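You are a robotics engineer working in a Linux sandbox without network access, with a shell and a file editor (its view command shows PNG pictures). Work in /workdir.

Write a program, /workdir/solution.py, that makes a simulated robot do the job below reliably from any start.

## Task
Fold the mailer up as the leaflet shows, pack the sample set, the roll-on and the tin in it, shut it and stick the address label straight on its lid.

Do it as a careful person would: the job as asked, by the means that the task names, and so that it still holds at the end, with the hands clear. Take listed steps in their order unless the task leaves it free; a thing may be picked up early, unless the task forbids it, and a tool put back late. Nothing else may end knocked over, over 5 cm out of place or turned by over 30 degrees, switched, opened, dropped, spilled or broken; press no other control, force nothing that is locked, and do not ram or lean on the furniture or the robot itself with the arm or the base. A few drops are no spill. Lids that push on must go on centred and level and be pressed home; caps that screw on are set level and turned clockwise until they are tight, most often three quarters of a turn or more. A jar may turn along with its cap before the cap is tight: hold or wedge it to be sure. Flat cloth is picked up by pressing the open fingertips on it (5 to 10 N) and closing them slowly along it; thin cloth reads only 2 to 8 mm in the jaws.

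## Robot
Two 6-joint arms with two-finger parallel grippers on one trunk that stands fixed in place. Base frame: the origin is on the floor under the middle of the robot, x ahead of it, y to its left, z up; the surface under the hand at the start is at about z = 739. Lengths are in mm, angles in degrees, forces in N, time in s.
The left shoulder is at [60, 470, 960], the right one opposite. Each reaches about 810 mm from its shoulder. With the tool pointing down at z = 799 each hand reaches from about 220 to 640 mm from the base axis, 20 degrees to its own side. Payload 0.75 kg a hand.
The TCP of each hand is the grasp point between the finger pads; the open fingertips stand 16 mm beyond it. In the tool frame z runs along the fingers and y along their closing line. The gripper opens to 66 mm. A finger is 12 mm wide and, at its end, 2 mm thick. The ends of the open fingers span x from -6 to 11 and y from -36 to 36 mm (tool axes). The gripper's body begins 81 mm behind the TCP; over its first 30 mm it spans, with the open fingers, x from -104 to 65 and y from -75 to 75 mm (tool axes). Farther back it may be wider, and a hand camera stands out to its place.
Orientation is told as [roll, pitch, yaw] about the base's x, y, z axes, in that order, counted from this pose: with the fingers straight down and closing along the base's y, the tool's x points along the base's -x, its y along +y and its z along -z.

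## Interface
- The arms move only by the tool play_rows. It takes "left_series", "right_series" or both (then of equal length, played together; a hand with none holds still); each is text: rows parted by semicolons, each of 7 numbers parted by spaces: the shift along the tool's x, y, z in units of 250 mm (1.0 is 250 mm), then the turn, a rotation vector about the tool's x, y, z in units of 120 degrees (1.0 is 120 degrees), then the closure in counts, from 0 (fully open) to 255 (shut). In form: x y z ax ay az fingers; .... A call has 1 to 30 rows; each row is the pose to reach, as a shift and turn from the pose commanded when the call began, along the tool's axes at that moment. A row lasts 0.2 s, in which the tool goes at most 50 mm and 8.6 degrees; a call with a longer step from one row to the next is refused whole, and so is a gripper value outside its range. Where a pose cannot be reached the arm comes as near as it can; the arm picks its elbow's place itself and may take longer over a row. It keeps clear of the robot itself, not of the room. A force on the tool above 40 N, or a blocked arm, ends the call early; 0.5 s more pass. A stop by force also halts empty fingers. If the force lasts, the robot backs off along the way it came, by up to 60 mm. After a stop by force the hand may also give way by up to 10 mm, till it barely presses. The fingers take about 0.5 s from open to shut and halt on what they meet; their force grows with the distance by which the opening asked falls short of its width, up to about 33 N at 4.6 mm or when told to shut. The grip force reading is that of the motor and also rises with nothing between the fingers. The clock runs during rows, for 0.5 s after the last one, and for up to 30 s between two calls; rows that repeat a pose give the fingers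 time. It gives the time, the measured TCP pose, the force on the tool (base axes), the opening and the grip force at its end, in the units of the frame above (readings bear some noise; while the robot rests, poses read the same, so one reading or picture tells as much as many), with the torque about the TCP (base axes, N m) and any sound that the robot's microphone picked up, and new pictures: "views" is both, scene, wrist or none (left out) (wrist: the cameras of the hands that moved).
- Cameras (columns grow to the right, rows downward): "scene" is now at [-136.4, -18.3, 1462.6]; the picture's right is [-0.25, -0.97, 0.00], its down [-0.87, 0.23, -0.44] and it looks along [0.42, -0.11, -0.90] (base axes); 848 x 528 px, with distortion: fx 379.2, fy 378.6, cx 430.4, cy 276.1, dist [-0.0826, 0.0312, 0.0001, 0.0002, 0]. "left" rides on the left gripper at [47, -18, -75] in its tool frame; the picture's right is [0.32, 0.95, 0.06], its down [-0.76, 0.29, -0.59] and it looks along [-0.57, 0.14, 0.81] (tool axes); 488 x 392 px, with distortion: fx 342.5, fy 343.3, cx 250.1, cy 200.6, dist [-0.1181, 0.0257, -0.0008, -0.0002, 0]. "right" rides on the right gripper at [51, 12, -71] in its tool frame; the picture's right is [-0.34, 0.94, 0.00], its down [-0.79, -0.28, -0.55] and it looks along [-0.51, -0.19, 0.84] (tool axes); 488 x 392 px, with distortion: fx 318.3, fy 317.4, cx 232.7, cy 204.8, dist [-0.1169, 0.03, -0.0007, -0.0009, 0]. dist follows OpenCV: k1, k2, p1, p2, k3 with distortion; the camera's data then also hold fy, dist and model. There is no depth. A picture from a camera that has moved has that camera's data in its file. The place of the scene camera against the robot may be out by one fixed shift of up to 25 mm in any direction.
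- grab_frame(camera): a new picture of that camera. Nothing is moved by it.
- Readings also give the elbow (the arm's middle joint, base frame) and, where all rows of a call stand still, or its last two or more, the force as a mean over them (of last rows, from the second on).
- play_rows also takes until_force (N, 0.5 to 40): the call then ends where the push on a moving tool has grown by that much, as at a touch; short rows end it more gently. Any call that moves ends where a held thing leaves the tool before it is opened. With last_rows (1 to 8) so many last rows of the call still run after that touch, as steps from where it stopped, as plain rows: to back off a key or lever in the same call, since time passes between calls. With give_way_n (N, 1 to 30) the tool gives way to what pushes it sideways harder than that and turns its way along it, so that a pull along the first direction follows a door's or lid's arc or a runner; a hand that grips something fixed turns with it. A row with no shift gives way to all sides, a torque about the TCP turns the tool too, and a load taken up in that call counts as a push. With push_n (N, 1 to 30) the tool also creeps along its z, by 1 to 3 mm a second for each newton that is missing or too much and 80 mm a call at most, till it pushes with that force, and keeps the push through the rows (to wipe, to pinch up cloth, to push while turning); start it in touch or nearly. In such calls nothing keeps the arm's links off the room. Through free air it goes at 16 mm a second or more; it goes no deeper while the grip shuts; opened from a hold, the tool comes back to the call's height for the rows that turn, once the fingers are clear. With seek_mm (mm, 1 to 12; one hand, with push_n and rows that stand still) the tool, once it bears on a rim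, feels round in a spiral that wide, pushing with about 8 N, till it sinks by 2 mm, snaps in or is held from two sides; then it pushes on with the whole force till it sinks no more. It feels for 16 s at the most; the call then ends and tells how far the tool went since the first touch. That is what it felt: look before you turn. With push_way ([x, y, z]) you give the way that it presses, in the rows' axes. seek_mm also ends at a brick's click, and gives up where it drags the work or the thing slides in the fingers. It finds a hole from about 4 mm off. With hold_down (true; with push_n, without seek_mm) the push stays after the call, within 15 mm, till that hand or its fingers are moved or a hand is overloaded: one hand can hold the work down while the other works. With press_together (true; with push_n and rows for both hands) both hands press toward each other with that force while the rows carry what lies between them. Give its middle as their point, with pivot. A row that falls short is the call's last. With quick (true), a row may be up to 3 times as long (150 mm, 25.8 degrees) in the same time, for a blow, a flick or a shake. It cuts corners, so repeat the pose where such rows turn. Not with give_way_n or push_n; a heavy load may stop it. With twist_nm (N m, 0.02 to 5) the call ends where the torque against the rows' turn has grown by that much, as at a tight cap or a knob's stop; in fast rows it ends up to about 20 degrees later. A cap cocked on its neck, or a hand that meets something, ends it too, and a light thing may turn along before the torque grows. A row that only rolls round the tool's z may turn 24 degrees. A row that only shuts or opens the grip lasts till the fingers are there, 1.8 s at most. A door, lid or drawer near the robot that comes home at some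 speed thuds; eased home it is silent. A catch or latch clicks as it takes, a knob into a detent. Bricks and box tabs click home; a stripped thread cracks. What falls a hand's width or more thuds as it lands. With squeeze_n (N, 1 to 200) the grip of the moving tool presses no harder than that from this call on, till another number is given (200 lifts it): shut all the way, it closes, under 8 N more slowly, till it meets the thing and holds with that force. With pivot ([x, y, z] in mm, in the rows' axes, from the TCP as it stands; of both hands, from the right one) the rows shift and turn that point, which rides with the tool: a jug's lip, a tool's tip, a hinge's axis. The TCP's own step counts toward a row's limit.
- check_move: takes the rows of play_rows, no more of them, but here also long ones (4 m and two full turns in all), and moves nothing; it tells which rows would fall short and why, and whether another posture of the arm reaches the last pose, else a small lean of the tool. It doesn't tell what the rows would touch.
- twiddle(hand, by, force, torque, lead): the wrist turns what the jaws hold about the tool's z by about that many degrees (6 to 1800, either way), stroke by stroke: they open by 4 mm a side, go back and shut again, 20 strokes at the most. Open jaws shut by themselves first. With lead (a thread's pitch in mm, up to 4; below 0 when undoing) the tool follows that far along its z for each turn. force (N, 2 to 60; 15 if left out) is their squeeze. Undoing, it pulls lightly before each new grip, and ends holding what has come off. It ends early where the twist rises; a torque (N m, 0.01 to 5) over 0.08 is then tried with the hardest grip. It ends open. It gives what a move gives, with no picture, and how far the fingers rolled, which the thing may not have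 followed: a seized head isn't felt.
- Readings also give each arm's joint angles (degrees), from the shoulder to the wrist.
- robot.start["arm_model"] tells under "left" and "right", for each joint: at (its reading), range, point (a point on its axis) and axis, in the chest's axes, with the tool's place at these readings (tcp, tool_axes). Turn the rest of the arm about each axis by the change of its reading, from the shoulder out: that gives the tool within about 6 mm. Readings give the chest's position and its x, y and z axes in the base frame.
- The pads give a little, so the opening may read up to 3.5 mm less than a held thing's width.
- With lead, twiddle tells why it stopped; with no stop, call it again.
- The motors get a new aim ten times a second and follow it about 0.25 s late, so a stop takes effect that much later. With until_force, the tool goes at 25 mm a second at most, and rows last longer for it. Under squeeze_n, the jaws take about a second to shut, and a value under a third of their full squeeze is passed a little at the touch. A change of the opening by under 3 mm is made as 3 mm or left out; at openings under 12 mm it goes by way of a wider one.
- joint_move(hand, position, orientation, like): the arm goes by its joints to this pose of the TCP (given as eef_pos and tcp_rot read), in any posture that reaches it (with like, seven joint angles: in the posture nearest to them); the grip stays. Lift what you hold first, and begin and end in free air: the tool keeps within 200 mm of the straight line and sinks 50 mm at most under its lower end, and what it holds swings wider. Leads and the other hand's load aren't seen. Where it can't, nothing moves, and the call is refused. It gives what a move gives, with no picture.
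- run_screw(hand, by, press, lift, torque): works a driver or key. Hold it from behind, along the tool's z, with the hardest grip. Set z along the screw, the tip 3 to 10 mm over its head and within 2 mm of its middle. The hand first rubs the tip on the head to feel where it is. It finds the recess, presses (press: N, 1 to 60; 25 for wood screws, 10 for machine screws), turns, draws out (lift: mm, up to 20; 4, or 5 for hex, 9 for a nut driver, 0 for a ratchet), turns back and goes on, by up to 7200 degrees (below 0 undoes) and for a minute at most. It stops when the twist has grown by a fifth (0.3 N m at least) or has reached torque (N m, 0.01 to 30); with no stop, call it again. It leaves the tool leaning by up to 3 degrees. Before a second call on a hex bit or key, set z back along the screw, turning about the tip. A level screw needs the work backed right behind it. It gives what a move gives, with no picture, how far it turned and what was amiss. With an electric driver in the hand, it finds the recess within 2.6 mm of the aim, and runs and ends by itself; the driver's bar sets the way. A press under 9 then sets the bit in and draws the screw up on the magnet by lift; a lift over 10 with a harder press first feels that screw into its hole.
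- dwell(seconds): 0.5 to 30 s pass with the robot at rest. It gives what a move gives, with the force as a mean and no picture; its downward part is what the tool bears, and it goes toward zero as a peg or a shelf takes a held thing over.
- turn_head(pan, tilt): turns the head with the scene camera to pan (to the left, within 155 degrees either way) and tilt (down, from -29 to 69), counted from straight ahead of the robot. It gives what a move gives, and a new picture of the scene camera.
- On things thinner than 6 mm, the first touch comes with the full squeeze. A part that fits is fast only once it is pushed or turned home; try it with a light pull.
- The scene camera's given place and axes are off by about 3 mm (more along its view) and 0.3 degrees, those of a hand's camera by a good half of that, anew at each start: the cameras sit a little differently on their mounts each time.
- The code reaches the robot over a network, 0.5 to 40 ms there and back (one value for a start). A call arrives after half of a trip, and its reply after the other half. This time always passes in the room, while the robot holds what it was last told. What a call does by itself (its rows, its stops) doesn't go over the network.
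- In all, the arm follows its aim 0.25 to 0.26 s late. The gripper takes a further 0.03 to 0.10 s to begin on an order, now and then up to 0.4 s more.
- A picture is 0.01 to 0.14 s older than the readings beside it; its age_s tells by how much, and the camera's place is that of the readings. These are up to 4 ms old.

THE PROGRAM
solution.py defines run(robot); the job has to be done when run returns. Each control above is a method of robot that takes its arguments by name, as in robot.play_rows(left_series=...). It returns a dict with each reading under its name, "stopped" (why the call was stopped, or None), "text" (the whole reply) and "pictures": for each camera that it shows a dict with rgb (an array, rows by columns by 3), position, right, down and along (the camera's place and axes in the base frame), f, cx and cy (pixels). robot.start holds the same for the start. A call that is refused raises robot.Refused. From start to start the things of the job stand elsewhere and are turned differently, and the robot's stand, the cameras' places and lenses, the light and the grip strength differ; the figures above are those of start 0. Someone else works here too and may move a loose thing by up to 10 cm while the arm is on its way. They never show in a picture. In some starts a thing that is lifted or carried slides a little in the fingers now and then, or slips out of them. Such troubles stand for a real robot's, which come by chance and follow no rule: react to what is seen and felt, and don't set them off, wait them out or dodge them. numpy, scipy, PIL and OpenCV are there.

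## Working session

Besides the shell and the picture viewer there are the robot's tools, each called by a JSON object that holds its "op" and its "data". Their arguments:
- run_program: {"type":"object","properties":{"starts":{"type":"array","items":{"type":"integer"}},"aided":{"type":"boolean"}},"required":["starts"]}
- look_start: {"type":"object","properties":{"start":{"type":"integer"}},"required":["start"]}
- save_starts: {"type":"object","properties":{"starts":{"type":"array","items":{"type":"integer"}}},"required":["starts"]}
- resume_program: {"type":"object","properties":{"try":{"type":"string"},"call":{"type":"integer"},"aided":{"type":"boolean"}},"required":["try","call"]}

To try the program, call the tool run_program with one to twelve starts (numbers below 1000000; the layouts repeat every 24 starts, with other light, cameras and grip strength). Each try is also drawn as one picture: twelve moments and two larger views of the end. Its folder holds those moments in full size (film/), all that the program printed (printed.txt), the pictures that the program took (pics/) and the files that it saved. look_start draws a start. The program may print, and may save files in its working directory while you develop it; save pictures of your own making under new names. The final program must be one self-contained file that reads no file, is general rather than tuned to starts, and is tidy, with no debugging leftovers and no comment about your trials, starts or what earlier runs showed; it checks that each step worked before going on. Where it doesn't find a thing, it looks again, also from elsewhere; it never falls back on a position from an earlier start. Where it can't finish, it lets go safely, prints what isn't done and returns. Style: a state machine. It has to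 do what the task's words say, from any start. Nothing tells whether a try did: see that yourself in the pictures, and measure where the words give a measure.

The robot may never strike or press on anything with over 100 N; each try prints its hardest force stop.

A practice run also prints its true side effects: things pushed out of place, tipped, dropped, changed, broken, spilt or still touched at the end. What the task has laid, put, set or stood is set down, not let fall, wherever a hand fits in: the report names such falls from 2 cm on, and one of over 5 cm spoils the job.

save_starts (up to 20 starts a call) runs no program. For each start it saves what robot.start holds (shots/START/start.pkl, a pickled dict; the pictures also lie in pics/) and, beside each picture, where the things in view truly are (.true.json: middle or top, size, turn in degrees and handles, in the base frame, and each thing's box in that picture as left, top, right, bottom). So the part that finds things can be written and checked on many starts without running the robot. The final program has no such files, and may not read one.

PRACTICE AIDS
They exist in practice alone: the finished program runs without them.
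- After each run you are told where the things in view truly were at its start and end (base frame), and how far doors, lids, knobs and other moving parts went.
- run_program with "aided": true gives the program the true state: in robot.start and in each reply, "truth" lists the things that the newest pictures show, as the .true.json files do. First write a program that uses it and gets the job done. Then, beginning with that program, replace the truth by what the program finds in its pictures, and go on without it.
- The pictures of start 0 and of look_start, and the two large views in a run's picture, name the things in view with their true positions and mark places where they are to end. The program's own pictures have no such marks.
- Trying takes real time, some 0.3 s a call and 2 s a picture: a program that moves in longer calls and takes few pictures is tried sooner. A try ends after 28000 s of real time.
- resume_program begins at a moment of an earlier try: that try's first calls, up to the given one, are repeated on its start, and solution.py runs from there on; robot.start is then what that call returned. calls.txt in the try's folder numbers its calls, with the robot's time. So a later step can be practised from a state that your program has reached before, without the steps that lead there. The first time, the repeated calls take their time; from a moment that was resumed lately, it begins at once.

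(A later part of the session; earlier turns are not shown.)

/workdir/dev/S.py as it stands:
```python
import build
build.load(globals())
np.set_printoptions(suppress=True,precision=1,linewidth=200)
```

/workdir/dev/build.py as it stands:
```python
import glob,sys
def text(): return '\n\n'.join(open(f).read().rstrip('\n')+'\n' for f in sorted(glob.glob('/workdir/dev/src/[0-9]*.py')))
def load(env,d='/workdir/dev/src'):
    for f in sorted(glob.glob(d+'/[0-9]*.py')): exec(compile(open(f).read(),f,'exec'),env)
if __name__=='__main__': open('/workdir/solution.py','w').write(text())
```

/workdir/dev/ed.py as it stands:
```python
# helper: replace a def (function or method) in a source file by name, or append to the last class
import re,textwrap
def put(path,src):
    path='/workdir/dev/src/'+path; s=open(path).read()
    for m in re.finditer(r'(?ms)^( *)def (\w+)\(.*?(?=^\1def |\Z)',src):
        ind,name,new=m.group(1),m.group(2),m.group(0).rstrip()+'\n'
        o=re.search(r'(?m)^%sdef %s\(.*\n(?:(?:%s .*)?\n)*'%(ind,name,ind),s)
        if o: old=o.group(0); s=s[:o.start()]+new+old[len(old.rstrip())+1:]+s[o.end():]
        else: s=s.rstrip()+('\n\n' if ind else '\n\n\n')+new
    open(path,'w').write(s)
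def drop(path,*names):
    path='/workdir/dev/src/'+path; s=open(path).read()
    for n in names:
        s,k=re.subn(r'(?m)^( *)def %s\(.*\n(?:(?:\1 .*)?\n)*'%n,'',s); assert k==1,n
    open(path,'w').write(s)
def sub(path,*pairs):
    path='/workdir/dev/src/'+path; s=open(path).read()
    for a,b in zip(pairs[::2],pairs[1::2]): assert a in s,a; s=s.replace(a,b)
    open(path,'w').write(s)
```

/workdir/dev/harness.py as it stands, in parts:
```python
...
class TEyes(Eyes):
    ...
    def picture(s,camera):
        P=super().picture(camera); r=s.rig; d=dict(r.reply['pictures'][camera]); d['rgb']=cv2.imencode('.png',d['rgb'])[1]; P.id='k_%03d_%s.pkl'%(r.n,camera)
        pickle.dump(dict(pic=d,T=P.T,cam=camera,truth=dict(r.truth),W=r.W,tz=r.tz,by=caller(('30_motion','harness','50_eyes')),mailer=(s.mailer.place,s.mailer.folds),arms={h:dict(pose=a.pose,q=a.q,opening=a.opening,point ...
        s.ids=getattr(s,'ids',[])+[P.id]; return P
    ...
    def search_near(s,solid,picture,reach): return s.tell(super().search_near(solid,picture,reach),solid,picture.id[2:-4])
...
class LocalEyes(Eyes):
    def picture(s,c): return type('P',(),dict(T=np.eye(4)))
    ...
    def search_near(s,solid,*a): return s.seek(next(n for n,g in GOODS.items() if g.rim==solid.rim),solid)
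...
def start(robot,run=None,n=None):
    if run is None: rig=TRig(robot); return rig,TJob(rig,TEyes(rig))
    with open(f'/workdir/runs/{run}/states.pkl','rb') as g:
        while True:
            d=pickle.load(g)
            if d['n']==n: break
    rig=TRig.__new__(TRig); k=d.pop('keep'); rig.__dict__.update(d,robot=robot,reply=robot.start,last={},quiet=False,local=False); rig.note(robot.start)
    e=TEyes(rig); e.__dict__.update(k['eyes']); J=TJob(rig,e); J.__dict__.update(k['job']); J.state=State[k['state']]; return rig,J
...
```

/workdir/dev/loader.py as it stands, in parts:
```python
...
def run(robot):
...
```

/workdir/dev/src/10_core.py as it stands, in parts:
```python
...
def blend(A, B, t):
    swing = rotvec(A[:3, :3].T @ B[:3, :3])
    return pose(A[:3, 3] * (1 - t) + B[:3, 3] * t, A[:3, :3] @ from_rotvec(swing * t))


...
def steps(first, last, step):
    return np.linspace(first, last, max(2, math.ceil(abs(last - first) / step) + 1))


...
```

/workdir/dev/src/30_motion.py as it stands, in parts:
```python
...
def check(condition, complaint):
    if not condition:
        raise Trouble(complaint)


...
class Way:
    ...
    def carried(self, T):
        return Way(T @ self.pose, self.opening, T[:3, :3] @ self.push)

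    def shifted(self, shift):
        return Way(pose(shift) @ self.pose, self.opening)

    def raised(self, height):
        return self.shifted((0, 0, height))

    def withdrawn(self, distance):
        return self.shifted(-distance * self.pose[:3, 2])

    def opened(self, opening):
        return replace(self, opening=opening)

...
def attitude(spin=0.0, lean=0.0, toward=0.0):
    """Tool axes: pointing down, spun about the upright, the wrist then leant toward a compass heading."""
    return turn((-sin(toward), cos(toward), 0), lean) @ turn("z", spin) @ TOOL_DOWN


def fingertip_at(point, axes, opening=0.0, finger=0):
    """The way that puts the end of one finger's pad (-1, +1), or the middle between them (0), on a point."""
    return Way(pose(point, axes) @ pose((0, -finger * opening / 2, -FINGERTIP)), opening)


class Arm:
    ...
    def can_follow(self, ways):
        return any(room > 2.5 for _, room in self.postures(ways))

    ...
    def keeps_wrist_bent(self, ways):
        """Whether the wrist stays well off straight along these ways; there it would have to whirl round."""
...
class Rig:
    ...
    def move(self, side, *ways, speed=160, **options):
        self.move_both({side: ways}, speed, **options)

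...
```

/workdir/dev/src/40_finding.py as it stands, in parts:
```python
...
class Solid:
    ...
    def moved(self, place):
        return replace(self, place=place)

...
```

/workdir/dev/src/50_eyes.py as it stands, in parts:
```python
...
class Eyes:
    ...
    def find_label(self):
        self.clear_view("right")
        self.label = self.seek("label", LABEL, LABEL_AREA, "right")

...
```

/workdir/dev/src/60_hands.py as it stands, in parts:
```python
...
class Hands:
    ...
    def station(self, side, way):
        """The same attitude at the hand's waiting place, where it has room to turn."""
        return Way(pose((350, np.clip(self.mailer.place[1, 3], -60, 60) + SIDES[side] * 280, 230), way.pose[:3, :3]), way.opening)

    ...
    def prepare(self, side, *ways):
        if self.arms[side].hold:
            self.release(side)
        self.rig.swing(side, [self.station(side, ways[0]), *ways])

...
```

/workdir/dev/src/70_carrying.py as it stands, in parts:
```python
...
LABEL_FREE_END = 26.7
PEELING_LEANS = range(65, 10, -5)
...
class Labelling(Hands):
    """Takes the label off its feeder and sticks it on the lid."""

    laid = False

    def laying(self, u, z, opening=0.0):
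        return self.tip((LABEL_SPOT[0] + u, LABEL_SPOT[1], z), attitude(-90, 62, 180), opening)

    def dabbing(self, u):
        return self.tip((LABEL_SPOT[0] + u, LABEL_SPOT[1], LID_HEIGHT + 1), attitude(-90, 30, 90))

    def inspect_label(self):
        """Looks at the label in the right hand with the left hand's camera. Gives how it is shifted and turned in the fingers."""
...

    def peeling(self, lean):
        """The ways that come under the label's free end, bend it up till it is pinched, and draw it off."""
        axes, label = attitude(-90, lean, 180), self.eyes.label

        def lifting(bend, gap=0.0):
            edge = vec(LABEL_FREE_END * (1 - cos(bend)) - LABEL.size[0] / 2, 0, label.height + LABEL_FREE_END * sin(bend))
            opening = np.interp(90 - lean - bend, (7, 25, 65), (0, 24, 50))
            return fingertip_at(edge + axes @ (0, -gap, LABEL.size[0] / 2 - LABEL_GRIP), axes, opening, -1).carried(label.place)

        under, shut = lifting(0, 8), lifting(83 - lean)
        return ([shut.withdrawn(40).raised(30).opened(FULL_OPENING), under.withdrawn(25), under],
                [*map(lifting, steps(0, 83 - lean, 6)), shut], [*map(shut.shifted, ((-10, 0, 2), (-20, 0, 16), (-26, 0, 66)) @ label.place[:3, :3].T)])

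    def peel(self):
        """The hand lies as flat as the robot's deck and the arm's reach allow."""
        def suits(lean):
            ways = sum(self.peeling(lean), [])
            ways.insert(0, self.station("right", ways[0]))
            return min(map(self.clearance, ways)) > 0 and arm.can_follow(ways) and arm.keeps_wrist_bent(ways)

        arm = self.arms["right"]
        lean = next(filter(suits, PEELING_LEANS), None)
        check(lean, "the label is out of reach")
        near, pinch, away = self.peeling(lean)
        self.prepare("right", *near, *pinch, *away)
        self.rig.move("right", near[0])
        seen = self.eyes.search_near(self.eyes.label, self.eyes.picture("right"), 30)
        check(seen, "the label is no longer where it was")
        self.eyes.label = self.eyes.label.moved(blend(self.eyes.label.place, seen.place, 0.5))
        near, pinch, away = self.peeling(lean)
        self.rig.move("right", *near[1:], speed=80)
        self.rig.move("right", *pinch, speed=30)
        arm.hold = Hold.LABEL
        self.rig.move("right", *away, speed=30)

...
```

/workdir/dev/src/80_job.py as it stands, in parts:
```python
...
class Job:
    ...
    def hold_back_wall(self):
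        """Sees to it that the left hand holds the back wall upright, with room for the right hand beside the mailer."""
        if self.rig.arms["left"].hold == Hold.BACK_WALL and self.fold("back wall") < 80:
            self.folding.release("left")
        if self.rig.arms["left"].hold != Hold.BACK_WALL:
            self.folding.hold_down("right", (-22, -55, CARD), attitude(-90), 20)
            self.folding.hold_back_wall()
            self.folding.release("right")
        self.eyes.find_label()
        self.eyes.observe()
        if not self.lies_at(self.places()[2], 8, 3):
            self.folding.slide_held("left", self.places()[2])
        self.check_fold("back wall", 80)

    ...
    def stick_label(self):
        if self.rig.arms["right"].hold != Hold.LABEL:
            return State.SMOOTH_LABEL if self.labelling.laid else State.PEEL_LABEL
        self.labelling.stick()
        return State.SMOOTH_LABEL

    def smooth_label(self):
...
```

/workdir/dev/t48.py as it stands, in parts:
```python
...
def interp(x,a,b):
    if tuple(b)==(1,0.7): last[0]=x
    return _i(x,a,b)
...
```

View /workdir/pics/m.png

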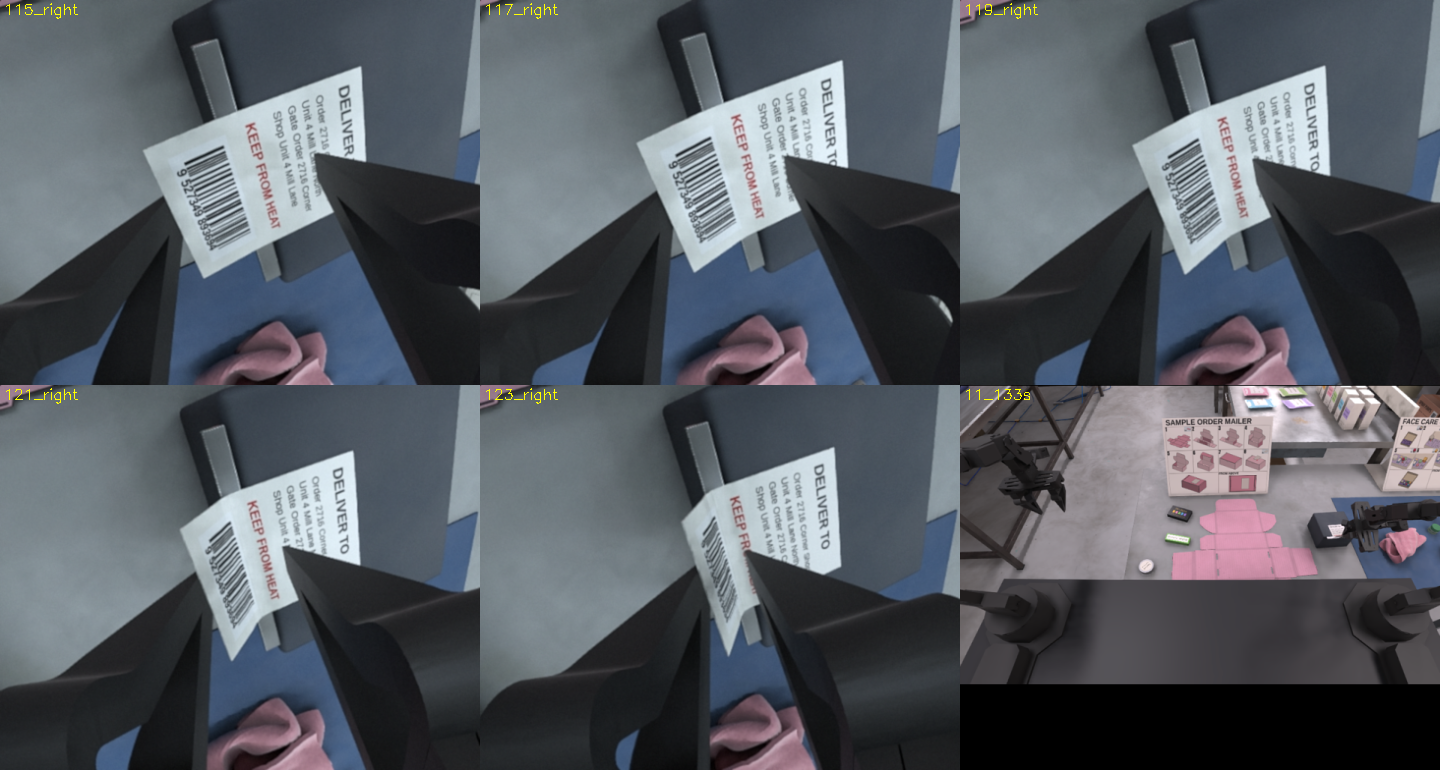

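```bash
cd /workdir/dev; cat > e_.py <<'E'
from ed import *
put('70_carrying.py','''    def peeling(self, lean):
        """The ways that come under the label's free end, bend it up till it is pinched, and draw it off."""
        axes, label, bent = attitude(-90, lean, 180), self.eyes.label, np.interp(lean, (15, 65), (74, 18))

        def lifting(bend, gap=0.0):
            edge = vec(LABEL_FREE_END * (1 - cos(bend)) - LABEL.size[0] / 2, 0, label.height + LABEL_FREE_END * sin(bend))
            opening = np.interp(bent - bend, (0, 18, 58), (0, 24, 50))
            return fingertip_at(edge + axes @ (0, -gap, LABEL.size[0] / 2 - LABEL_GRIP), axes, opening, -1).carried(label.place)

        under, shut = lifting(0, 8), lifting(bent)
        away = [shut.shifted(label.place[:3, :3] @ shift) for shift in ((-10, 0, 2), (-20, 0, 16), (-26, 0, 66))]
        return [shut.withdrawn(40).raised(30).opened(FULL_OPENING), under.withdrawn(25), under], [*map(lifting, steps(0, bent, 6)), shut], away

    def peel(self):
        PLACEHOLDER
''')
sub('70_carrying.py','''    def peel(self):
        PLACEHOLDER
''','''    def pinch(self):
        """Pinches the label's free end. The hand lies as flat as the robot's deck and the arm's reach allow."""
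        def suits(lean):
            ways = sum(self.peeling(lean), [])
            ways.insert(0, self.station("right", ways[0]))
            return min(map(self.clearance, ways)) > 0 and arm.can_follow(ways) and arm.keeps_wrist_bent(ways)

        arm = self.arms["right"]
        self.lean = next(filter(suits, PEELING_LEANS), None)
        check(self.lean, "the label is out of reach")
        near, pinch, away = self.peeling(self.lean)
        self.prepare("right", *near, *pinch, *away)
        self.rig.move("right", near[0])
        seen = self.eyes.search_near(self.eyes.label, self.eyes.picture("right"), 30)
        check(seen, "the label is no longer where it was")
        self.eyes.label = self.eyes.label.moved(blend(self.eyes.label.place, seen.place, 0.5))
        near, pinch, _ = self.peeling(self.lean)
        self.rig.move("right", *near[1:], speed=80)
        try:
            self.rig.move("right", *pinch, speed=30)
        finally:
            arm.hold = Hold.LABEL if arm.opening < 5 else None
        check(arm.hold, "the fingers have not shut on the label")

    def peel(self):
        self.rig.move("right", *self.peeling(self.lean)[-1], speed=30)
''','''    laid = False
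''','''    lean = None
    laid = False
''')
sub('80_job.py','''        self.eyes.find_label()
        self.labelling.peel()
''','''        if self.rig.arms["right"].hold != Hold.LABEL:
            self.eyes.find_label()
            self.labelling.pinch()
        self.labelling.peel()
''')
E
python3 e_.py; for r in 066 063 072; do grep -a -h -A3 'right address label' ../runs/${r}_start*/out.txt | grep -a 'peel:' | grep -a -o ' o[0-9]*\]' | tr '\n' ' '; echo; done;  grep -a 'peel:32[57]' ../runs/072_start1[35]/out.txt | cut -c1-170; cat ../runs/068_start19/printed.txt
```

```text
 o24]  o0]  o0]  o24]  o0]  o0]  o24]  o0]  o0]  o24]  o0]  o0]  o24]  o0]  o0]  o24]  o0]  o0] 
 o24]  o0]  o0]  o24]  o0]  o0]  o24]  o0]  o0]  o24]  o0]  o0]  o24]  o0]  o0]  o24]  o0]  o0]  o24]  o0]  o0]  o24]  o0]  o0] 
 o49]  o50]  o37]  o33]  o49]  o50]  o31]  o27] 
../runs/072_start13/out.txt:  97 129s peel:325 addr(496,-384,78 y-135 t0) [R lag 1,1,0 F 0,0,-4 o33]
../runs/072_start13/out.txt:  99 130s peel:325 addr(496,-384,80 y-135 t0) [R lag 2,1,1 F 4,2,-3 o26]
../runs/072_start13/out.txt:  101 131s peel:325 addr(497,-385,82 y-135 t0) [R lag 0,0,0 F 3,2,-3 o15]
../runs/072_start13/out.txt:  103 132s peel:325 addr(498,-386,86 y-135 t1) [R lag 1,-3,1 F 6,1,1 o0]
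../runs/072_start13/out.txt:  105 132s peel:325  [R lag 1,-3,1 F 5,0,0 o0]
../runs/072_start13/out.txt:  107 136s peel:327 addr(472,-358,132 y-135 t49) [R lag 0,1,1 F 0,-1,-4 o0]
../runs/072_start15/out.txt:  93 126s peel:325 addr(427,-449,78 y-66 t0) [R lag 1,0,1 F -1,0,-2 o50]
../runs/072_start15/out.txt:  95 128s peel:325 addr(428,-449,80 y-66 t0) [R lag 1,0,2 F 4,-1,-2 o45]
../runs/072_start15/out.txt:  97 129s peel:325 addr(428,-449,82 y-66 t0) [R lag -1,-1,1 F 4,0,-2 o38]
../runs/072_start15/out.txt:  99 130s peel:325 addr(429,-448,84 y-66 t0) [R lag -2,-1,-1 F 0,0,-4 o30]
../runs/072_start15/out.txt:  101 131s peel:325 addr(432,-447,86 y-66 t0) [R lag 1,-1,2 F 1,-1,-3 o23]
../runs/072_start15/out.txt:  103 132s peel:325 addr(434,-446,88 y-66 t0) [R lag 0,0,1 F 5,1,-2 o7]
../runs/072_start15/out.txt:  105 133s peel:325 addr(435,-445,90 y-66 t2) [R lag 2,1,2 F 7,1,0 o0]
../runs/072_start15/out.txt:  107 136s peel:327 addr(392,-466,130 y-67 t76) [R lag 1,-2,2 F 0,1,-4 o0]
PACK: the sample set is not seen
PACK: the sample set is not seen
PACK: the sample set is not seen
PACK: the sample set is not seen
PACK: the sample set is not seen
PACK: the sample set is not seen
Not done: packing the goods, shutting the lid, sticking the label on
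```

```bash
cd /workdir/dev; (timeout 550 python3 t32b.py "range(12,18)" > o1 2>&1 &  timeout 550 python3 t32b.py "range(18,24)" > o2 2>&1; wait); cat o1 o2
```

```text
12 79s carry 44s PACK carry:204/liw=6 carry:204/riw=6
13 79s carry 40s PACK DRAW s(572 112 y-14) carry:204/liw=6 carry:194/lid=3 carry:194/tf=3 carry:204/lid=3 carry:204/riw=6 pack:241/lid=3 pack:241/tf=3
14 72s carry 35s PACK DRAW r(623 226 y-102) carry:204/liw=6 carry:204/riw=6 carry:194/tf=6
15 92s carry 56s PACK carry:204/liw=6 carry:204/riw=6 carry:194/tf=3
16 81s carry 51s PACK carry:204/liw=6 carry:204/riw=6
17 75s carry 45s PACK carry:204/liw=6 carry:204/riw=6 carry:194/lid=3 carry:194/tf=3 carry:204/lid=3 pack:241/lid=3 pack:241/tf=3
18 105s carry 64s PACK DRAW t(576 49 y-155) carry:204/liw=6 carry:194/lid=3 carry:194/tf=3 carry:204/lid=3 carry:204/riw=6 pack:241/lid=3 pack:241/tf=3
19 90s carry 48s PACK DRAW s(604 60 y-135) carry:204/liw=6 carry:204/rwt=6 carry:204/riw=5
20 63s carry 38s PACK carry:204/liw=6 carry:204/riw=6
21 85s carry 53s PACK carry:194/lid=3 carry:194/tf=3 carry:204/lid=3 pack:241/lid=3 pack:241/tf=3 carry:194/fw=5 carry:204/fw=5 carry:204/rwt=6 carry:204/riw=5
22 88s carry 54s PACK carry:194/lid=3 carry:194/tf=3 carry:204/lid=3 pack:241/lid=3 pack:241/tf=3 carry:204/riw=6 come_over:117/llw=4
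23 78s carry 44s PACK carry:204/liw=6 carry:194/lid=3 carry:194/tf=3 carry:204/lid=3 pack:241/lid=3 pack:241/tf=3
```

```bash
cd /workdir/dev; cp exp.py exp_peel.py; cat > exp.py <<'E'
import S; S.TRIES=4; TEyes.cheat=False
rig,J=start(robot); J.run(); print('\nEND',J.state)
E
cp exp.py exp_full.py; python3 -c "import S"
```

```text
(no output)
```

{"op": "run_program", "data": {"starts": [19,12,22,17,14,74], "aided": true}}

```text
start 19: the program ran to its end; ended at 1154 s after 698 calls; force stops 0; side effects: none; picture: runs/073_start19/film.png
truly, at the start (base frame, mm): mailer middle [346.0, -114.0, 732.0], turned -117.0 degrees; sample set middle [604.0, 60.0, 738.0], turned -135.0 degrees; mailer inside top [350.0, -116.0, 733.0], turned -117.0 degrees; roll-on middle [496.0, 172.0, 738.0], turned -173.0 degrees; tin middle [321.0, 146.0, 739.0], turned -8.0 degrees; address label middle [455.0, -422.0, 806.0], turned -88.0 degrees; mailer right back ear middle [375.0, -264.0, 732.0], turned to 0.0 degrees (shut 90.0, open 0.0); mailer right outer wall middle [286.0, -233.0, 732.0], turned to -0.0 degrees (shut 90.0, open 0.0); mailer right wall top middle [269.0, -268.0, 732.0], turned to 0.0 degrees (shut 90.0, open 0.0); mailer left front ear middle [318.0, 37.0, 732.0], turned to -0.0 degrees (shut 90.0, open 0.0); mailer right lid wing middle [463.0, -299.0, 732.0], turned to 0.0 degrees (shut 90.0, open 0.0); mailer back wall middle [431.0, -156.0, 732.0], turned to -0.0 degrees (shut 90.0, open 0.0); mailer right inner wall middle [251.0, -302.0, 732.0], turned to 0.0 degrees (shut 90.0, open 0.0); mailer left wall top middle [424.0, 41.0, 732.0], turned to 0.0 degrees (shut 90.0, open 0.0); mailer left outer wall middle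 [407.0, 6.0, 732.0], turned to -0.0 degrees (shut 90.0, open 0.0); mailer left inner wall middle [441.0, 75.0, 732.0], turned to 0.0 degrees (shut 90.0, open 0.0)
truly, at the end (base frame, mm): sample set middle [604.0, 60.0, 738.0], turned -135.0 degrees; address label middle [372.0, -34.0, 803.0], turned -92.0 degrees; mailer right wall top middle [369.0, -115.0, 803.0], turned to 92.8 degrees (shut 90.0, open 0.0); mailer left wall top middle [369.0, 75.0, 803.0], turned to 94.2 degrees (shut 90.0, open 0.0); mailer right outer wall middle [369.0, -119.0, 768.0], turned to 89.6 degrees (shut 90.0, open 0.0); mailer left outer wall middle [369.0, 79.0, 768.0], turned to 89.6 degrees (shut 90.0, open 0.0); mailer right inner wall middle [369.0, -111.0, 768.0], turned to 86.6 degrees (shut 90.0, open 0.0); mailer left inner wall middle [369.0, 71.0, 768.0], turned to 85.2 degrees (shut 90.0, open 0.0); label feeder middle [498.0, -420.0, 768.0], turned -88.0 degrees; mailer lid middle [370.0, -20.0, 801.0], turned to 91.2 degrees (shut 90.0, open 0.0); mailer front wall middle [310.0, -20.0, 767.0], turned to 89.3 degrees (shut 90.0, open 0.0); mailer tuck flap middle [313.0, -20.0, 766.0], turned to 88.4 degrees (shut 90.0, open 0.0); mailer back wall middle [428.0, -20.0, 768.0], turned to 91.1 degrees (shut 90.0, open 0.0); mailer leaflet middle [752.0, -161.0, 863.0], turned -95.0 degrees
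truly, parts that move: mailer right back ear turns from 90 (shut) to 0 (open) degrees: 0 at the start, 0 to 146.6 on the way, 89.5 at the end; mailer right outer wall turns from 90 (shut) to 0 (open) degrees: -0 at the start, -0 to 90.3 on the way, 89.6 at the end; mailer right wall top turns from 90 (shut) to 0 (open) degrees: 0 at the start, 0 to 94.2 on the way, 92.8 at the end; mailer left front ear turns from 90 (shut) to 0 (open) degrees: -0 at the start, -24.4 to 144.9 on the way, 89.5 at the end; mailer right lid wing turns from 90 (shut) to 0 (open) degrees: 0 at the start, -1.1 to 157.3 on the way, 89.2 at the end; mailer back wall turns from 90 (shut) to 0 (open) degrees: -0 at the start, -0 to 91.1 on the way, 91.1 at the end; mailer right inner wall turns from 90 (shut) to 0 (open) degrees: 0 at the start, 0 to 110.4 on the way, 86.6 at the end; mailer left wall top turns from 90 (shut) to 0 (open) degrees: 0 at the start, 0 to 94.8 on the way, 94.2 at the end

start 12: the program ran to its end; ended at 1191 s after 776 calls; force stops 0; side effects: none; picture: runs/073_start12/film.png
truly, at the start (base frame, mm): mailer middle [285.0, -124.0, 736.0], turned -88.0 degrees; sample set middle [509.0, 111.0, 743.0], turned -111.0 degrees; mailer inside top [289.0, -124.0, 738.0], turned -88.0 degrees; roll-on middle [384.0, 110.0, 743.0], turned 78.0 degrees; tin middle [269.0, 208.0, 743.0], turned 140.0 degrees; address label middle [358.0, -451.0, 810.0], turned -87.0 degrees; mailer left inner wall middle [277.0, 86.0, 736.0], turned to 0.0 degrees (shut 90.0, open 0.0); mailer left wall top middle [278.0, 48.0, 736.0], turned to 0.0 degrees (shut 90.0, open 0.0); mailer left back ear middle [374.0, 0.0, 736.0], turned to 0.0 degrees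 (shut 90.0, open 0.0); mailer left outer wall middle [280.0, 9.0, 736.0], turned to -0.0 degrees (shut 90.0, open 0.0); mailer left lid wing middle [468.0, -4.0, 736.0], turned to 0.0 degrees (shut 90.0, open 0.0); mailer back wall middle [380.0, -121.0, 736.0], turned to -0.0 degrees (shut 90.0, open 0.0); mailer right back ear middle [383.0, -242.0, 736.0], turned to 0.0 degrees (shut 90.0, open 0.0); mailer right outer wall middle [291.0, -258.0, 736.0], turned to -0.0 degrees (shut 90.0, open 0.0); mailer lid middle [473.0, -117.0, 736.0], turned to -0.0 degrees (shut 90.0, open 0.0); mailer right wall top middle [292.0, -297.0, 736.0], turned to 0.0 degrees (shut 90.0, open 0.0)
truly, at the end (base frame, mm): address label middle [378.0, -37.0, 807.0], turned -92.0 degrees; mailer right wall top middle [372.0, -115.0, 807.0], turned to 93.2 degrees (shut 90.0, open 0.0); mailer left wall top middle [379.0, 76.0, 807.0], turned to 93.8 degrees (shut 90.0, open 0.0); label feeder middle [401.0, -449.0, 772.0], turned -87.0 degrees; mailer right outer wall middle [372.0, -118.0, 772.0], turned to 89.6 degrees (shut 90.0, open 0.0); mailer left outer wall middle [379.0, 79.0, 772.0], turned to 89.6 degrees (shut 90.0, open 0.0); mailer right inner wall middle [372.0, -111.0, 772.0], turned to 86.2 degrees (shut 90.0, open 0.0); mailer left inner wall middle [378.0, 72.0, 772.0], turned to 85.6 degrees (shut 90.0, open 0.0); mailer lid middle [376.0, -19.0, 805.0], turned to 91.3 degrees (shut 90.0, open 0.0); mailer front wall middle [316.0, -17.0, 772.0], turned to 89.3 degrees (shut 90.0, open 0.0); mailer tuck flap middle [319.0, -17.0, 771.0], turned to 88.4 degrees (shut 90.0, open 0.0); mailer back wall middle [434.0, -21.0, 772.0], turned to 91.0 degrees (shut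 90.0, open 0.0)
truly, parts that move: mailer left inner wall turns from 90 (shut) to 0 (open) degrees: 0 at the start, 0 to 110.6 on the way, 85.6 at the end; mailer left wall top turns from 90 (shut) to 0 (open) degrees: 0 at the start, 0 to 94.8 on the way, 93.8 at the end; mailer left back ear turns from 90 (shut) to 0 (open) degrees: 0 at the start, 0 to 146.2 on the way, 89.5 at the end; mailer left outer wall turns from 90 (shut) to 0 (open) degrees: -0 at the start, -0 to 90.3 on the way, 89.6 at the end; mailer left lid wing turns from 90 (shut) to 0 (open) degrees: 0 at the start, 0 to 156.5 on the way, 93.1 at the end; mailer back wall turns from 90 (shut) to 0 (open) degrees: -0 at the start, -0 to 91.1 on the way, 91 at the end; mailer right back ear turns from 90 (shut) to 0 (open) degrees: 0 at the start, 0 to 145.4 on the way, 89.5 at the end; mailer right outer wall turns from 90 (shut) to 0 (open) degrees: -0 at the start, -0.1 to 90.3 on the way, 89.6 at the end

start 22: the program ran to its end; ended at 1121 s after 671 calls; force stops 0; side effects: none; picture: runs/073_start22/film.png
truly, at the start (base frame, mm): mailer middle [292.0, -130.0, 738.0], turned -93.0 degrees; sample set middle [494.0, 97.0, 745.0], turned -177.0 degrees; mailer inside top [296.0, -130.0, 740.0], turned -93.0 degrees; roll-on middle [424.0, 225.0, 744.0], turned -76.0 degrees; tin middle [305.0, 229.0, 745.0], turned 114.0 degrees; address label middle [377.0, -394.0, 812.0], turned -74.0 degrees; label feeder middle [419.0, -382.0, 774.0], turned -74.0 degrees; mailer right back ear middle [378.0, -257.0, 738.0], turned to 0.0 degrees (shut 90.0, open 0.0); mailer right lid wing middle [473.0, -254.0, 738.0], turned to 0.0 degrees (shut 90.0, open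 0.0); mailer left inner wall middle [305.0, 81.0, 738.0], turned to 0.0 degrees (shut 90.0, open 0.0); mailer left wall top middle [303.0, 43.0, 738.0], turned to 0.0 degrees (shut 90.0, open 0.0); mailer right outer wall middle [284.0, -264.0, 738.0], turned to -0.0 degrees (shut 90.0, open 0.0); mailer right wall top middle [282.0, -303.0, 738.0], turned to 0.0 degrees (shut 90.0, open 0.0); mailer left outer wall middle [300.0, 4.0, 738.0], turned to -0.0 degrees (shut 90.0, open 0.0); mailer right inner wall middle [280.0, -341.0, 738.0], turned to 0.0 degrees (shut 90.0, open 0.0); mailer back wall middle [387.0, -136.0, 738.0], turned to -0.0 degrees (shut 90.0, open 0.0)
truly, at the end (base frame, mm): address label middle [382.0, -31.0, 809.0], turned -92.0 degrees; label feeder middle [419.0, -382.0, 774.0], turned -74.0 degrees; mailer right wall top middle [378.0, -112.0, 809.0], turned to 94.2 degrees (shut 90.0, open 0.0); mailer left wall top middle [381.0, 78.0, 809.0], turned to 93.2 degrees (shut 90.0, open 0.0); mailer right outer wall middle [378.0, -116.0, 774.0], turned to 89.6 degrees (shut 90.0, open 0.0); mailer left outer wall middle [381.0, 81.0, 774.0], turned to 89.6 degrees (shut 90.0, open 0.0); mailer right inner wall middle [379.0, -109.0, 774.0], turned to 85.2 degrees (shut 90.0, open 0.0); mailer left inner wall middle [381.0, 74.0, 774.0], turned to 86.2 degrees (shut 90.0, open 0.0); mailer lid middle [380.0, -17.0, 807.0], turned to 91.4 degrees (shut 90.0, open 0.0); mailer front wall middle [320.0, -16.0, 773.0], turned to 89.4 degrees (shut 90.0, open 0.0); mailer tuck flap middle [323.0, -16.0, 772.0], turned to 88.3 degrees (shut 90.0, open 0.0); mailer back wall middle [438.0, -18.0, 774.0], turned to 90.9 degrees (shut 90.0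, open 0.0); face cloth middle [283.0, -659.0, 763.0], its own corners [[261.0, -598.0, 742.0], [311.0, -701.0, 744.0], [338.0, -767.0, 742.0], [325.0, -617.0, 773.0]], 23% lying open
truly, parts that move: mailer right back ear turns from 90 (shut) to 0 (open) degrees: 0 at the start, 0 to 146.9 on the way, 89.5 at the end; mailer right lid wing turns from 90 (shut) to 0 (open) degrees: 0 at the start, -0.2 to 152.6 on the way, 90.7 at the end; mailer left inner wall turns from 90 (shut) to 0 (open) degrees: 0 at the start, 0 to 109.9 on the way, 86.2 at the end; mailer left wall top turns from 90 (shut) to 0 (open) degrees: 0 at the start, 0 to 95.3 on the way, 93.2 at the end; mailer right outer wall turns from 90 (shut) to 0 (open) degrees: -0 at the start, -0.1 to 90.3 on the way, 89.6 at the end; mailer right wall top turns from 90 (shut) to 0 (open) degrees: 0 at the start, 0 to 99.4 on the way, 94.2 at the end; mailer left outer wall turns from 90 (shut) to 0 (open) degrees: -0 at the start, -0.1 to 90.4 on the way, 89.6 at the end; mailer right inner wall turns from 90 (shut) to 0 (open) degrees: 0 at the start, 0 to 109.6 on the way, 85.2 at the end

start 17: the program ran to its end; ended at 1071 s after 644 calls; force stops 0; side effects: none; picture: runs/073_start17/film.png
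truly, at the start (base frame, mm): mailer middle [252.0, -78.0, 739.0], turned -86.0 degrees; sample set middle [627.0, 187.0, 745.0], turned -166.0 degrees; mailer inside top [256.0, -78.0, 740.0], turned -86.0 degrees; roll-on middle [432.0, 226.0, 746.0], turned -8.0 degrees; tin middle [294.0, 200.0, 745.0], turned 13.0 degrees; address label middle [459.0, -435.0, 813.0], turned -71.0 degrees; mailer back wall middle [346.0, -71.0, 739.0], turned to -0.0 degrees (shut 90.0, open 0.0); mailer right back ear middle [353.0, -193.0, 739.0], turned to 0.0 degrees (shut 90.0, open 0.0); mailer lid middle [439.0, -65.0, 739.0], turned to -0.0 degrees (shut 90.0, open 0.0); mailer right outer wall middle [261.0, -212.0, 739.0], turned to -0.0 degrees (shut 90.0, open 0.0); mailer right lid wing middle [447.0, -178.0, 739.0], turned to 0.0 degrees (shut 90.0, open 0.0); mailer left wall top middle [239.0, 94.0, 739.0], turned to 0.0 degrees (shut 90.0, open 0.0); mailer left outer wall middle [242.0, 56.0, 739.0], turned to -0.0 degrees (shut 90.0, open 0.0); mailer right wall top middle [264.0, -251.0, 739.0], turned to 0.0 degrees (shut 90.0, open 0.0); mailer left inner wall middle [237.0, 132.0, 739.0], turned to 0.0 degrees (shut 90.0, open 0.0); mailer left back ear middle [336.0, 50.0, 739.0], turned to 0.0 degrees (shut 90.0, open 0.0)
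truly, at the end (base frame, mm): address label middle [371.0, -34.0, 810.0], turned -91.0 degrees; mailer left wall top middle [369.0, 76.0, 810.0], turned to 93.6 degrees (shut 90.0, open 0.0); mailer right wall top middle [366.0, -115.0, 810.0], turned to 93.4 degrees (shut 90.0, open 0.0); mailer left outer wall middle [369.0, 79.0, 775.0], turned to 89.6 degrees (shut 90.0, open 0.0); mailer right outer wall middle [366.0, -118.0, 775.0], turned to 89.6 degrees (shut 90.0, open 0.0); mailer left inner wall middle [369.0, 72.0, 775.0], turned to 85.8 degrees (shut 90.0, open 0.0); mailer right inner wall middle [366.0, -111.0, 775.0], turned to 86.0 degrees (shut 90.0, open 0.0); label feeder middle [500.0, -420.0, 775.0], turned -71.0 degrees; mailer lid middle [368.0, -20.0, 808.0], turned to 91.3 degrees (shut 90.0, open 0.0); mailer front wall middle [308.0, -19.0, 774.0], turned to 89.3 degrees (shut 90.0, open 0.0); mailer tuck flap middle [311.0, -19.0, 773.0], turned to 88.4 degrees (shut 90.0, open 0.0); mailer back wall middle [426.0, -20.0, 775.0], turned to 91.0 degrees (shut 90.0, open 0.0)
truly, parts that move: mailer back wall turns from 90 (shut) to 0 (open) degrees: -0 at the start, -0 to 91.1 on the way, 91 at the end; mailer right back ear turns from 90 (shut) to 0 (open) degrees: 0 at the start, 0 to 147.3 on the way, 89.5 at the end; mailer lid turns from 90 (shut) to 0 (open) degrees: -0 at the start, -1.6 to 91.3 on the way, 91.3 at the end; mailer right outer wall turns from 90 (shut) to 0 (open) degrees: -0 at the start, -0.1 to 90.3 on the way, 89.6 at the end; mailer right lid wing turns from 90 (shut) to 0 (open) degrees: 0 at the start, -1.6 to 154.8 on the way, 92.1 at the end; mailer left wall top turns from 90 (shut) to 0 (open) degrees: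 0 at the start, 0 to 94.7 on the way, 93.6 at the end; mailer left outer wall turns from 90 (shut) to 0 (open) degrees: -0 at the start, -0 to 90.3 on the way, 89.6 at the end; mailer right wall top turns from 90 (shut) to 0 (open) degrees: 0 at the start, 0 to 94.4 on the way, 93.4 at the end

start 14: the program ran to its end; ended at 1072 s after 654 calls; force stops 0; side effects: none; picture: runs/073_start14/film.png
truly, at the start (base frame, mm): mailer middle [276.0, 40.0, 731.0], turned -86.0 degrees; sample set middle [455.0, 285.0, 738.0], turned 111.0 degrees; mailer inside top [280.0, 40.0, 733.0], turned -86.0 degrees; roll-on middle [623.0, 226.0, 738.0], turned -102.0 degrees; tin middle [367.0, 318.0, 738.0], turned -65.0 degrees; address label middle [523.0, -302.0, 805.0], turned -86.0 degrees; mailer right back ear middle [378.0, -74.0, 731.0], turned to 0.0 degrees (shut 90.0, open 0.0); mailer right outer wall middle [286.0, -94.0, 731.0], turned to -0.0 degrees (shut 90.0, open 0.0); mailer right wall top middle [289.0, -132.0, 731.0], turned to 0.0 degrees (shut 90.0, open 0.0); mailer right inner wall middle [292.0, -170.0, 731.0], turned to 0.0 degrees (shut 90.0, open 0.0); mailer left inner wall middle [261.0, 251.0, 731.0], turned to 0.0 degrees (shut 90.0, open 0.0); mailer back wall middle [371.0, 47.0, 731.0], turned to -0.0 degrees (shut 90.0, open 0.0); mailer right lid wing middle [471.0, -60.0, 731.0], turned to 0.0 degrees (shut 90.0, open 0.0); mailer left wall top middle [264.0, 212.0, 731.0], turned to 0.0 degrees (shut 90.0, open 0.0); mailer left back ear middle [360.0, 168.0, 731.0], turned to 0.0 degrees (shut 90.0, open 0.0); mailer left outer wall middle [267.0, 174.0, 731.0], turned to -0.0 degrees (shut 90.0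, open 0.0)
truly, at the end (base frame, mm): address label middle [381.0, -36.0, 802.0], turned -89.0 degrees; mailer left wall top middle [375.0, 72.0, 802.0], turned to 93.0 degrees (shut 90.0, open 0.0); mailer right wall top middle [378.0, -119.0, 802.0], turned to 93.5 degrees (shut 90.0, open 0.0); mailer left outer wall middle [375.0, 75.0, 767.0], turned to 89.6 degrees (shut 90.0, open 0.0); mailer right outer wall middle [378.0, -122.0, 767.0], turned to 89.6 degrees (shut 90.0, open 0.0); mailer left inner wall middle [375.0, 68.0, 767.0], turned to 86.4 degrees (shut 90.0, open 0.0); mailer right inner wall middle [377.0, -115.0, 767.0], turned to 85.9 degrees (shut 90.0, open 0.0); label feeder middle [566.0, -298.0, 767.0], turned -86.0 degrees; mailer lid middle [377.0, -23.0, 800.0], turned to 91.3 degrees (shut 90.0, open 0.0); mailer front wall middle [317.0, -24.0, 767.0], turned to 89.3 degrees (shut 90.0, open 0.0); mailer tuck flap middle [320.0, -24.0, 766.0], turned to 88.4 degrees (shut 90.0, open 0.0); mailer back wall middle [435.0, -23.0, 767.0], turned to 91.0 degrees (shut 90.0, open 0.0); face cloth middle [429.0, -582.0, 756.0], its own corners [[397.0, -526.0, 735.0], [464.0, -619.0, 737.0], [501.0, -680.0, 735.0], [463.0, -534.0, 766.0]], 23% lying open
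truly, parts that move: mailer right back ear turns from 90 (shut) to 0 (open) degrees: 0 at the start, 0 to 149.1 on the way, 89.5 at the end; mailer right outer wall turns from 90 (shut) to 0 (open) degrees: -0 at the start, -0.1 to 90.1 on the way, 89.6 at the end; mailer right wall top turns from 90 (shut) to 0 (open) degrees: 0 at the start, 0 to 94.8 on the way, 93.5 at the end; mailer right inner wall turns from 90 (shut) to 0 (open) degrees: 0 at the start, -0.1 to 109.8 on the way, 85.9 at the end; mailer left inner wall turns from 90 (shut) to 0 (open) degrees: 0 at the start, 0 to 110.2 on the way, 86.4 at the end; mailer back wall turns from 90 (shut) to 0 (open) degrees: -0 at the start, -0 to 91.1 on the way, 91 at the end; mailer right lid wing turns from 90 (shut) to 0 (open) degrees: 0 at the start, -1.6 to 157.9 on the way, 93.7 at the end; mailer left wall top turns from 90 (shut) to 0 (open) degrees: 0 at the start, 0 to 94.1 on the way, 93 at the end

start 74: the program ran to its end; ended at 1160 s after 691 calls; force stops 0; side effects: none; picture: runs/073_start74/film.png
truly, at the start (base frame, mm): mailer middle [315.0, -145.0, 733.0], turned -105.0 degrees; sample set middle [534.0, 1.0, 740.0], turned -124.0 degrees; mailer inside top [319.0, -146.0, 735.0], turned -105.0 degrees; roll-on middle [581.0, 124.0, 740.0], turned -154.0 degrees; tin middle [327.0, 152.0, 739.0], turned 53.0 degrees; address label middle [487.0, -443.0, 807.0], turned -127.0 degrees; mailer right back ear middle [374.0, -286.0, 733.0], turned to 0.0 degrees (shut 90.0, open 0.0); mailer right lid wing middle [467.0, -303.0, 733.0], turned to 0.0 degrees (shut 90.0, open 0.0); mailer right outer wall middle [280.0, -274.0, 733.0], turned to 0.0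 degrees (shut 90.0, open 0.0); mailer right wall top middle [270.0, -312.0, 733.0], turned to -0.0 degrees (shut 90.0, open 0.0); mailer right inner wall middle [260.0, -349.0, 733.0], turned to -0.0 degrees (shut 90.0, open 0.0); mailer back wall middle [406.0, -169.0, 733.0], turned to -0.0 degrees (shut 90.0, open 0.0); label feeder middle [522.0, -469.0, 769.0], turned -127.0 degrees; mailer lid middle [496.0, -193.0, 733.0], turned to 0.0 degrees (shut 90.0, open 0.0); mailer tuck flap middle [582.0, -216.0, 733.0], turned to 0.0 degrees (shut 90.0, open 0.0); mailer left front ear middle [256.0, -4.0, 733.0], turned to 0.0 degrees (shut 90.0, open 0.0)
truly, at the end (base frame, mm): address label middle [376.0, -26.0, 804.0], turned -92.0 degrees; mailer right wall top middle [371.0, -107.0, 804.0], turned to 93.2 degrees (shut 90.0, open 0.0); mailer left wall top middle [377.0, 83.0, 804.0], turned to 93.0 degrees (shut 90.0, open 0.0); mailer right outer wall middle [371.0, -111.0, 769.0], turned to 89.6 degrees (shut 90.0, open 0.0); mailer left outer wall middle [377.0, 86.0, 769.0], turned to 89.6 degrees (shut 90.0, open 0.0); mailer right inner wall middle [371.0, -104.0, 769.0], turned to 86.2 degrees (shut 90.0, open 0.0); mailer left inner wall middle [377.0, 79.0, 769.0], turned to 86.4 degrees (shut 90.0, open 0.0); label feeder middle [522.0, -469.0, 769.0], turned -127.0 degrees; mailer lid middle [374.0, -12.0, 802.0], turned to 91.4 degrees (shut 90.0, open 0.0); mailer front wall middle [315.0, -10.0, 769.0], turned to 89.3 degrees (shut 90.0, open 0.0); mailer tuck flap middle [318.0, -11.0, 768.0], turned to 88.3 degrees (shut 90.0, open 0.0); mailer back wall middle [432.0, -14.0, 769.0], turned to 90.9 degrees (shut 90.0, open 0.0)
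truly, parts that move: mailer right back ear turns from 90 (shut) to 0 (open) degrees: 0 at the start, 0 to 147.1 on the way, 89.5 at the end; mailer right lid wing turns from 90 (shut) to 0 (open) degrees: 0 at the start, 0 to 156.2 on the way, 92.8 at the end; mailer right outer wall turns from 90 (shut) to 0 (open) degrees: 0 at the start, -0.1 to 90.3 on the way, 89.6 at the end; mailer right wall top turns from 90 (shut) to 0 (open) degrees: -0 at the start, -0 to 98.4 on the way, 93.2 at the end; mailer right inner wall turns from 90 (shut) to 0 (open) degrees: -0 at the start, -0 to 109.7 on the way, 86.2 at the end; mailer back wall turns from 90 (shut) to 0 (open) degrees: -0 at the start, -0 to 91.1 on the way, 90.9 at the end; mailer lid turns from 90 (shut) to 0 (open) degrees: 0 at the start, -1.3 to 91.5 on the way, 91.4 at the end; mailer tuck flap turns from 90 (shut) to 0 (open) degrees: 0 at the start, -1.1 to 105.5 on the way, 88.3 at the end
```

```bash
cd /workdir/dev; ./ov 073; ./fin 073; grep -a -n -E '^## |sample set' ../runs/073_start19/out.txt | cut -c1-120
```

```text
073_start12 739 STICK_LABEL: joint_move was refused: it found no way there; nothing moved; 772 END State.DONE
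073_start14 653 END State.DONE
073_start17 643 END State.DONE
073_start19 515 PACK: the sample set does not lie where it was; 617 FOLD_LID_FLAPS: the right lid wing stands at 86 degrees; 697 END State.DONE
073_start22 670 END State.DONE
073_start74 91 LAY_OUT: the roll-on is not between the fingers; 128 LAY_OUT: left hand out of reach, approached as far as the arm can: row 4 (row 4: the arm can't take that pose from this posture; s; 690 END State.DONE
073_start12 (374 -24 y-2) lwt:94 liw:86 llw:93 rwt:93 riw:86 s(3,-49,12 y1 t0) r(0,4,12 y1 t0) t(1,56,12 y22 t0) a(2,-17,72 y0 t2) thuds 0 stops 0
073_start14 (379 -22 y0) liw:86 rwt:94 riw:86 rlw:94 s(2,53,12 y-1 t0) r(1,0,12 y0 t0) t(3,-52,12 y-64 t0) a(3,-14,72 y1 t2) thuds 0 stops 0
073_start17 (374 -19 y-1) lwt:94 liw:86 rwt:93 riw:86 s(4,-48,10 y9 t0) r(3,2,12 y0 t0) t(5,49,10 y28 t0) a(2,-14,72 y0 t2) thuds 0 stops 0
073_start19 (378 -20 y0) lwt:94 liw:85 llw:94 riw:87 s(233,81,8 y45 t0) r(4,-60,10 y0 t0) t(13,51,12 y12 t0) a(1,-13,72 y-2 t2) thuds 0 stops 0
073_start22 (382 -16 y-1) lwt:93 liw:86 rwt:94 riw:85 s(1,-50,12 y0 t0) r(3,4,10 y0 t0) t(2,53,12 y77 t0) a(1,-14,72 y-1 t2) thuds 0 stops 0
073_start74 (374 -12 y-2) liw:86 rwt:93 riw:86 s(3,-49,12 y1 t0) r(2,5,12 y0 t0) t(0,57,10 y-27 t0) a(1,-14,72 y0 t2) thuds 0 stops 0
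2:## 0 0s MEASURE 
10:## 71 104s SURVEY 
11:# seek sample set (611 61 y45) ERR 0,0,0
16:## 77 107s LAY_OUT 
18:# 079_scene sample set (611 61 y45) ERR 0,-1,0
40:## 100 134s LAY_OUT 
42:# 102_scene sample set (611 61 y45) ERR 0,-1,0
64:## 123 158s LAY_OUT 
66:# 125_scene sample set (611 61 y45) ERR 0,-1,0
90:## 146 195s LAY_OUT 
92:# 148_scene sample set (611 61 y45) ERR 0,-1,0
95:## 148 195s START_BACK_WALL 
132:## 194 265s MOVE_UP 
150:## 211 296s START_FRONT_WALL 
166:## 232 331s FOLD_FRONT_WALL 
184:## 255 372s FOLD_RIGHT_EARS 
226:## 308 473s ROLL_RIGHT_SIDE 
263:## 350 563s FOLD_LEFT_EARS 
290:## 386 637s ROLL_LEFT_SIDE 
323:## 424 722s PACK 
329:# 430_scene sample set 
355:## 457 762s PACK 
357:# 459_scene sample set 
383:## 486 805s PACK 
385:# 488_scene sample set 
395:# 499_left sample set 
402:# seek sample set (363 25 y0) ERR -248,-36,-45PACK: the sample set does not lie where it was
407:## 521 860s PACK 
409:# 523_scene sample set (363 25 y0) ERR -248,-36,-45
410:## 523 860s CLEAR_WALLS 
431:# 547_left sample set 
434:## 549 897s CLEAR_WALLS 
435:## 549 897s FOLD_LID_FLAPS 
485:## 617 1023s FOLD_LID_FLAPS 
504:## 643 1070s SHUT 
519:## 661 1105s PEEL_LABEL 
528:## 670 1121s STICK_LABEL 
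540:## 685 1142s SMOOTH_LABEL 
```

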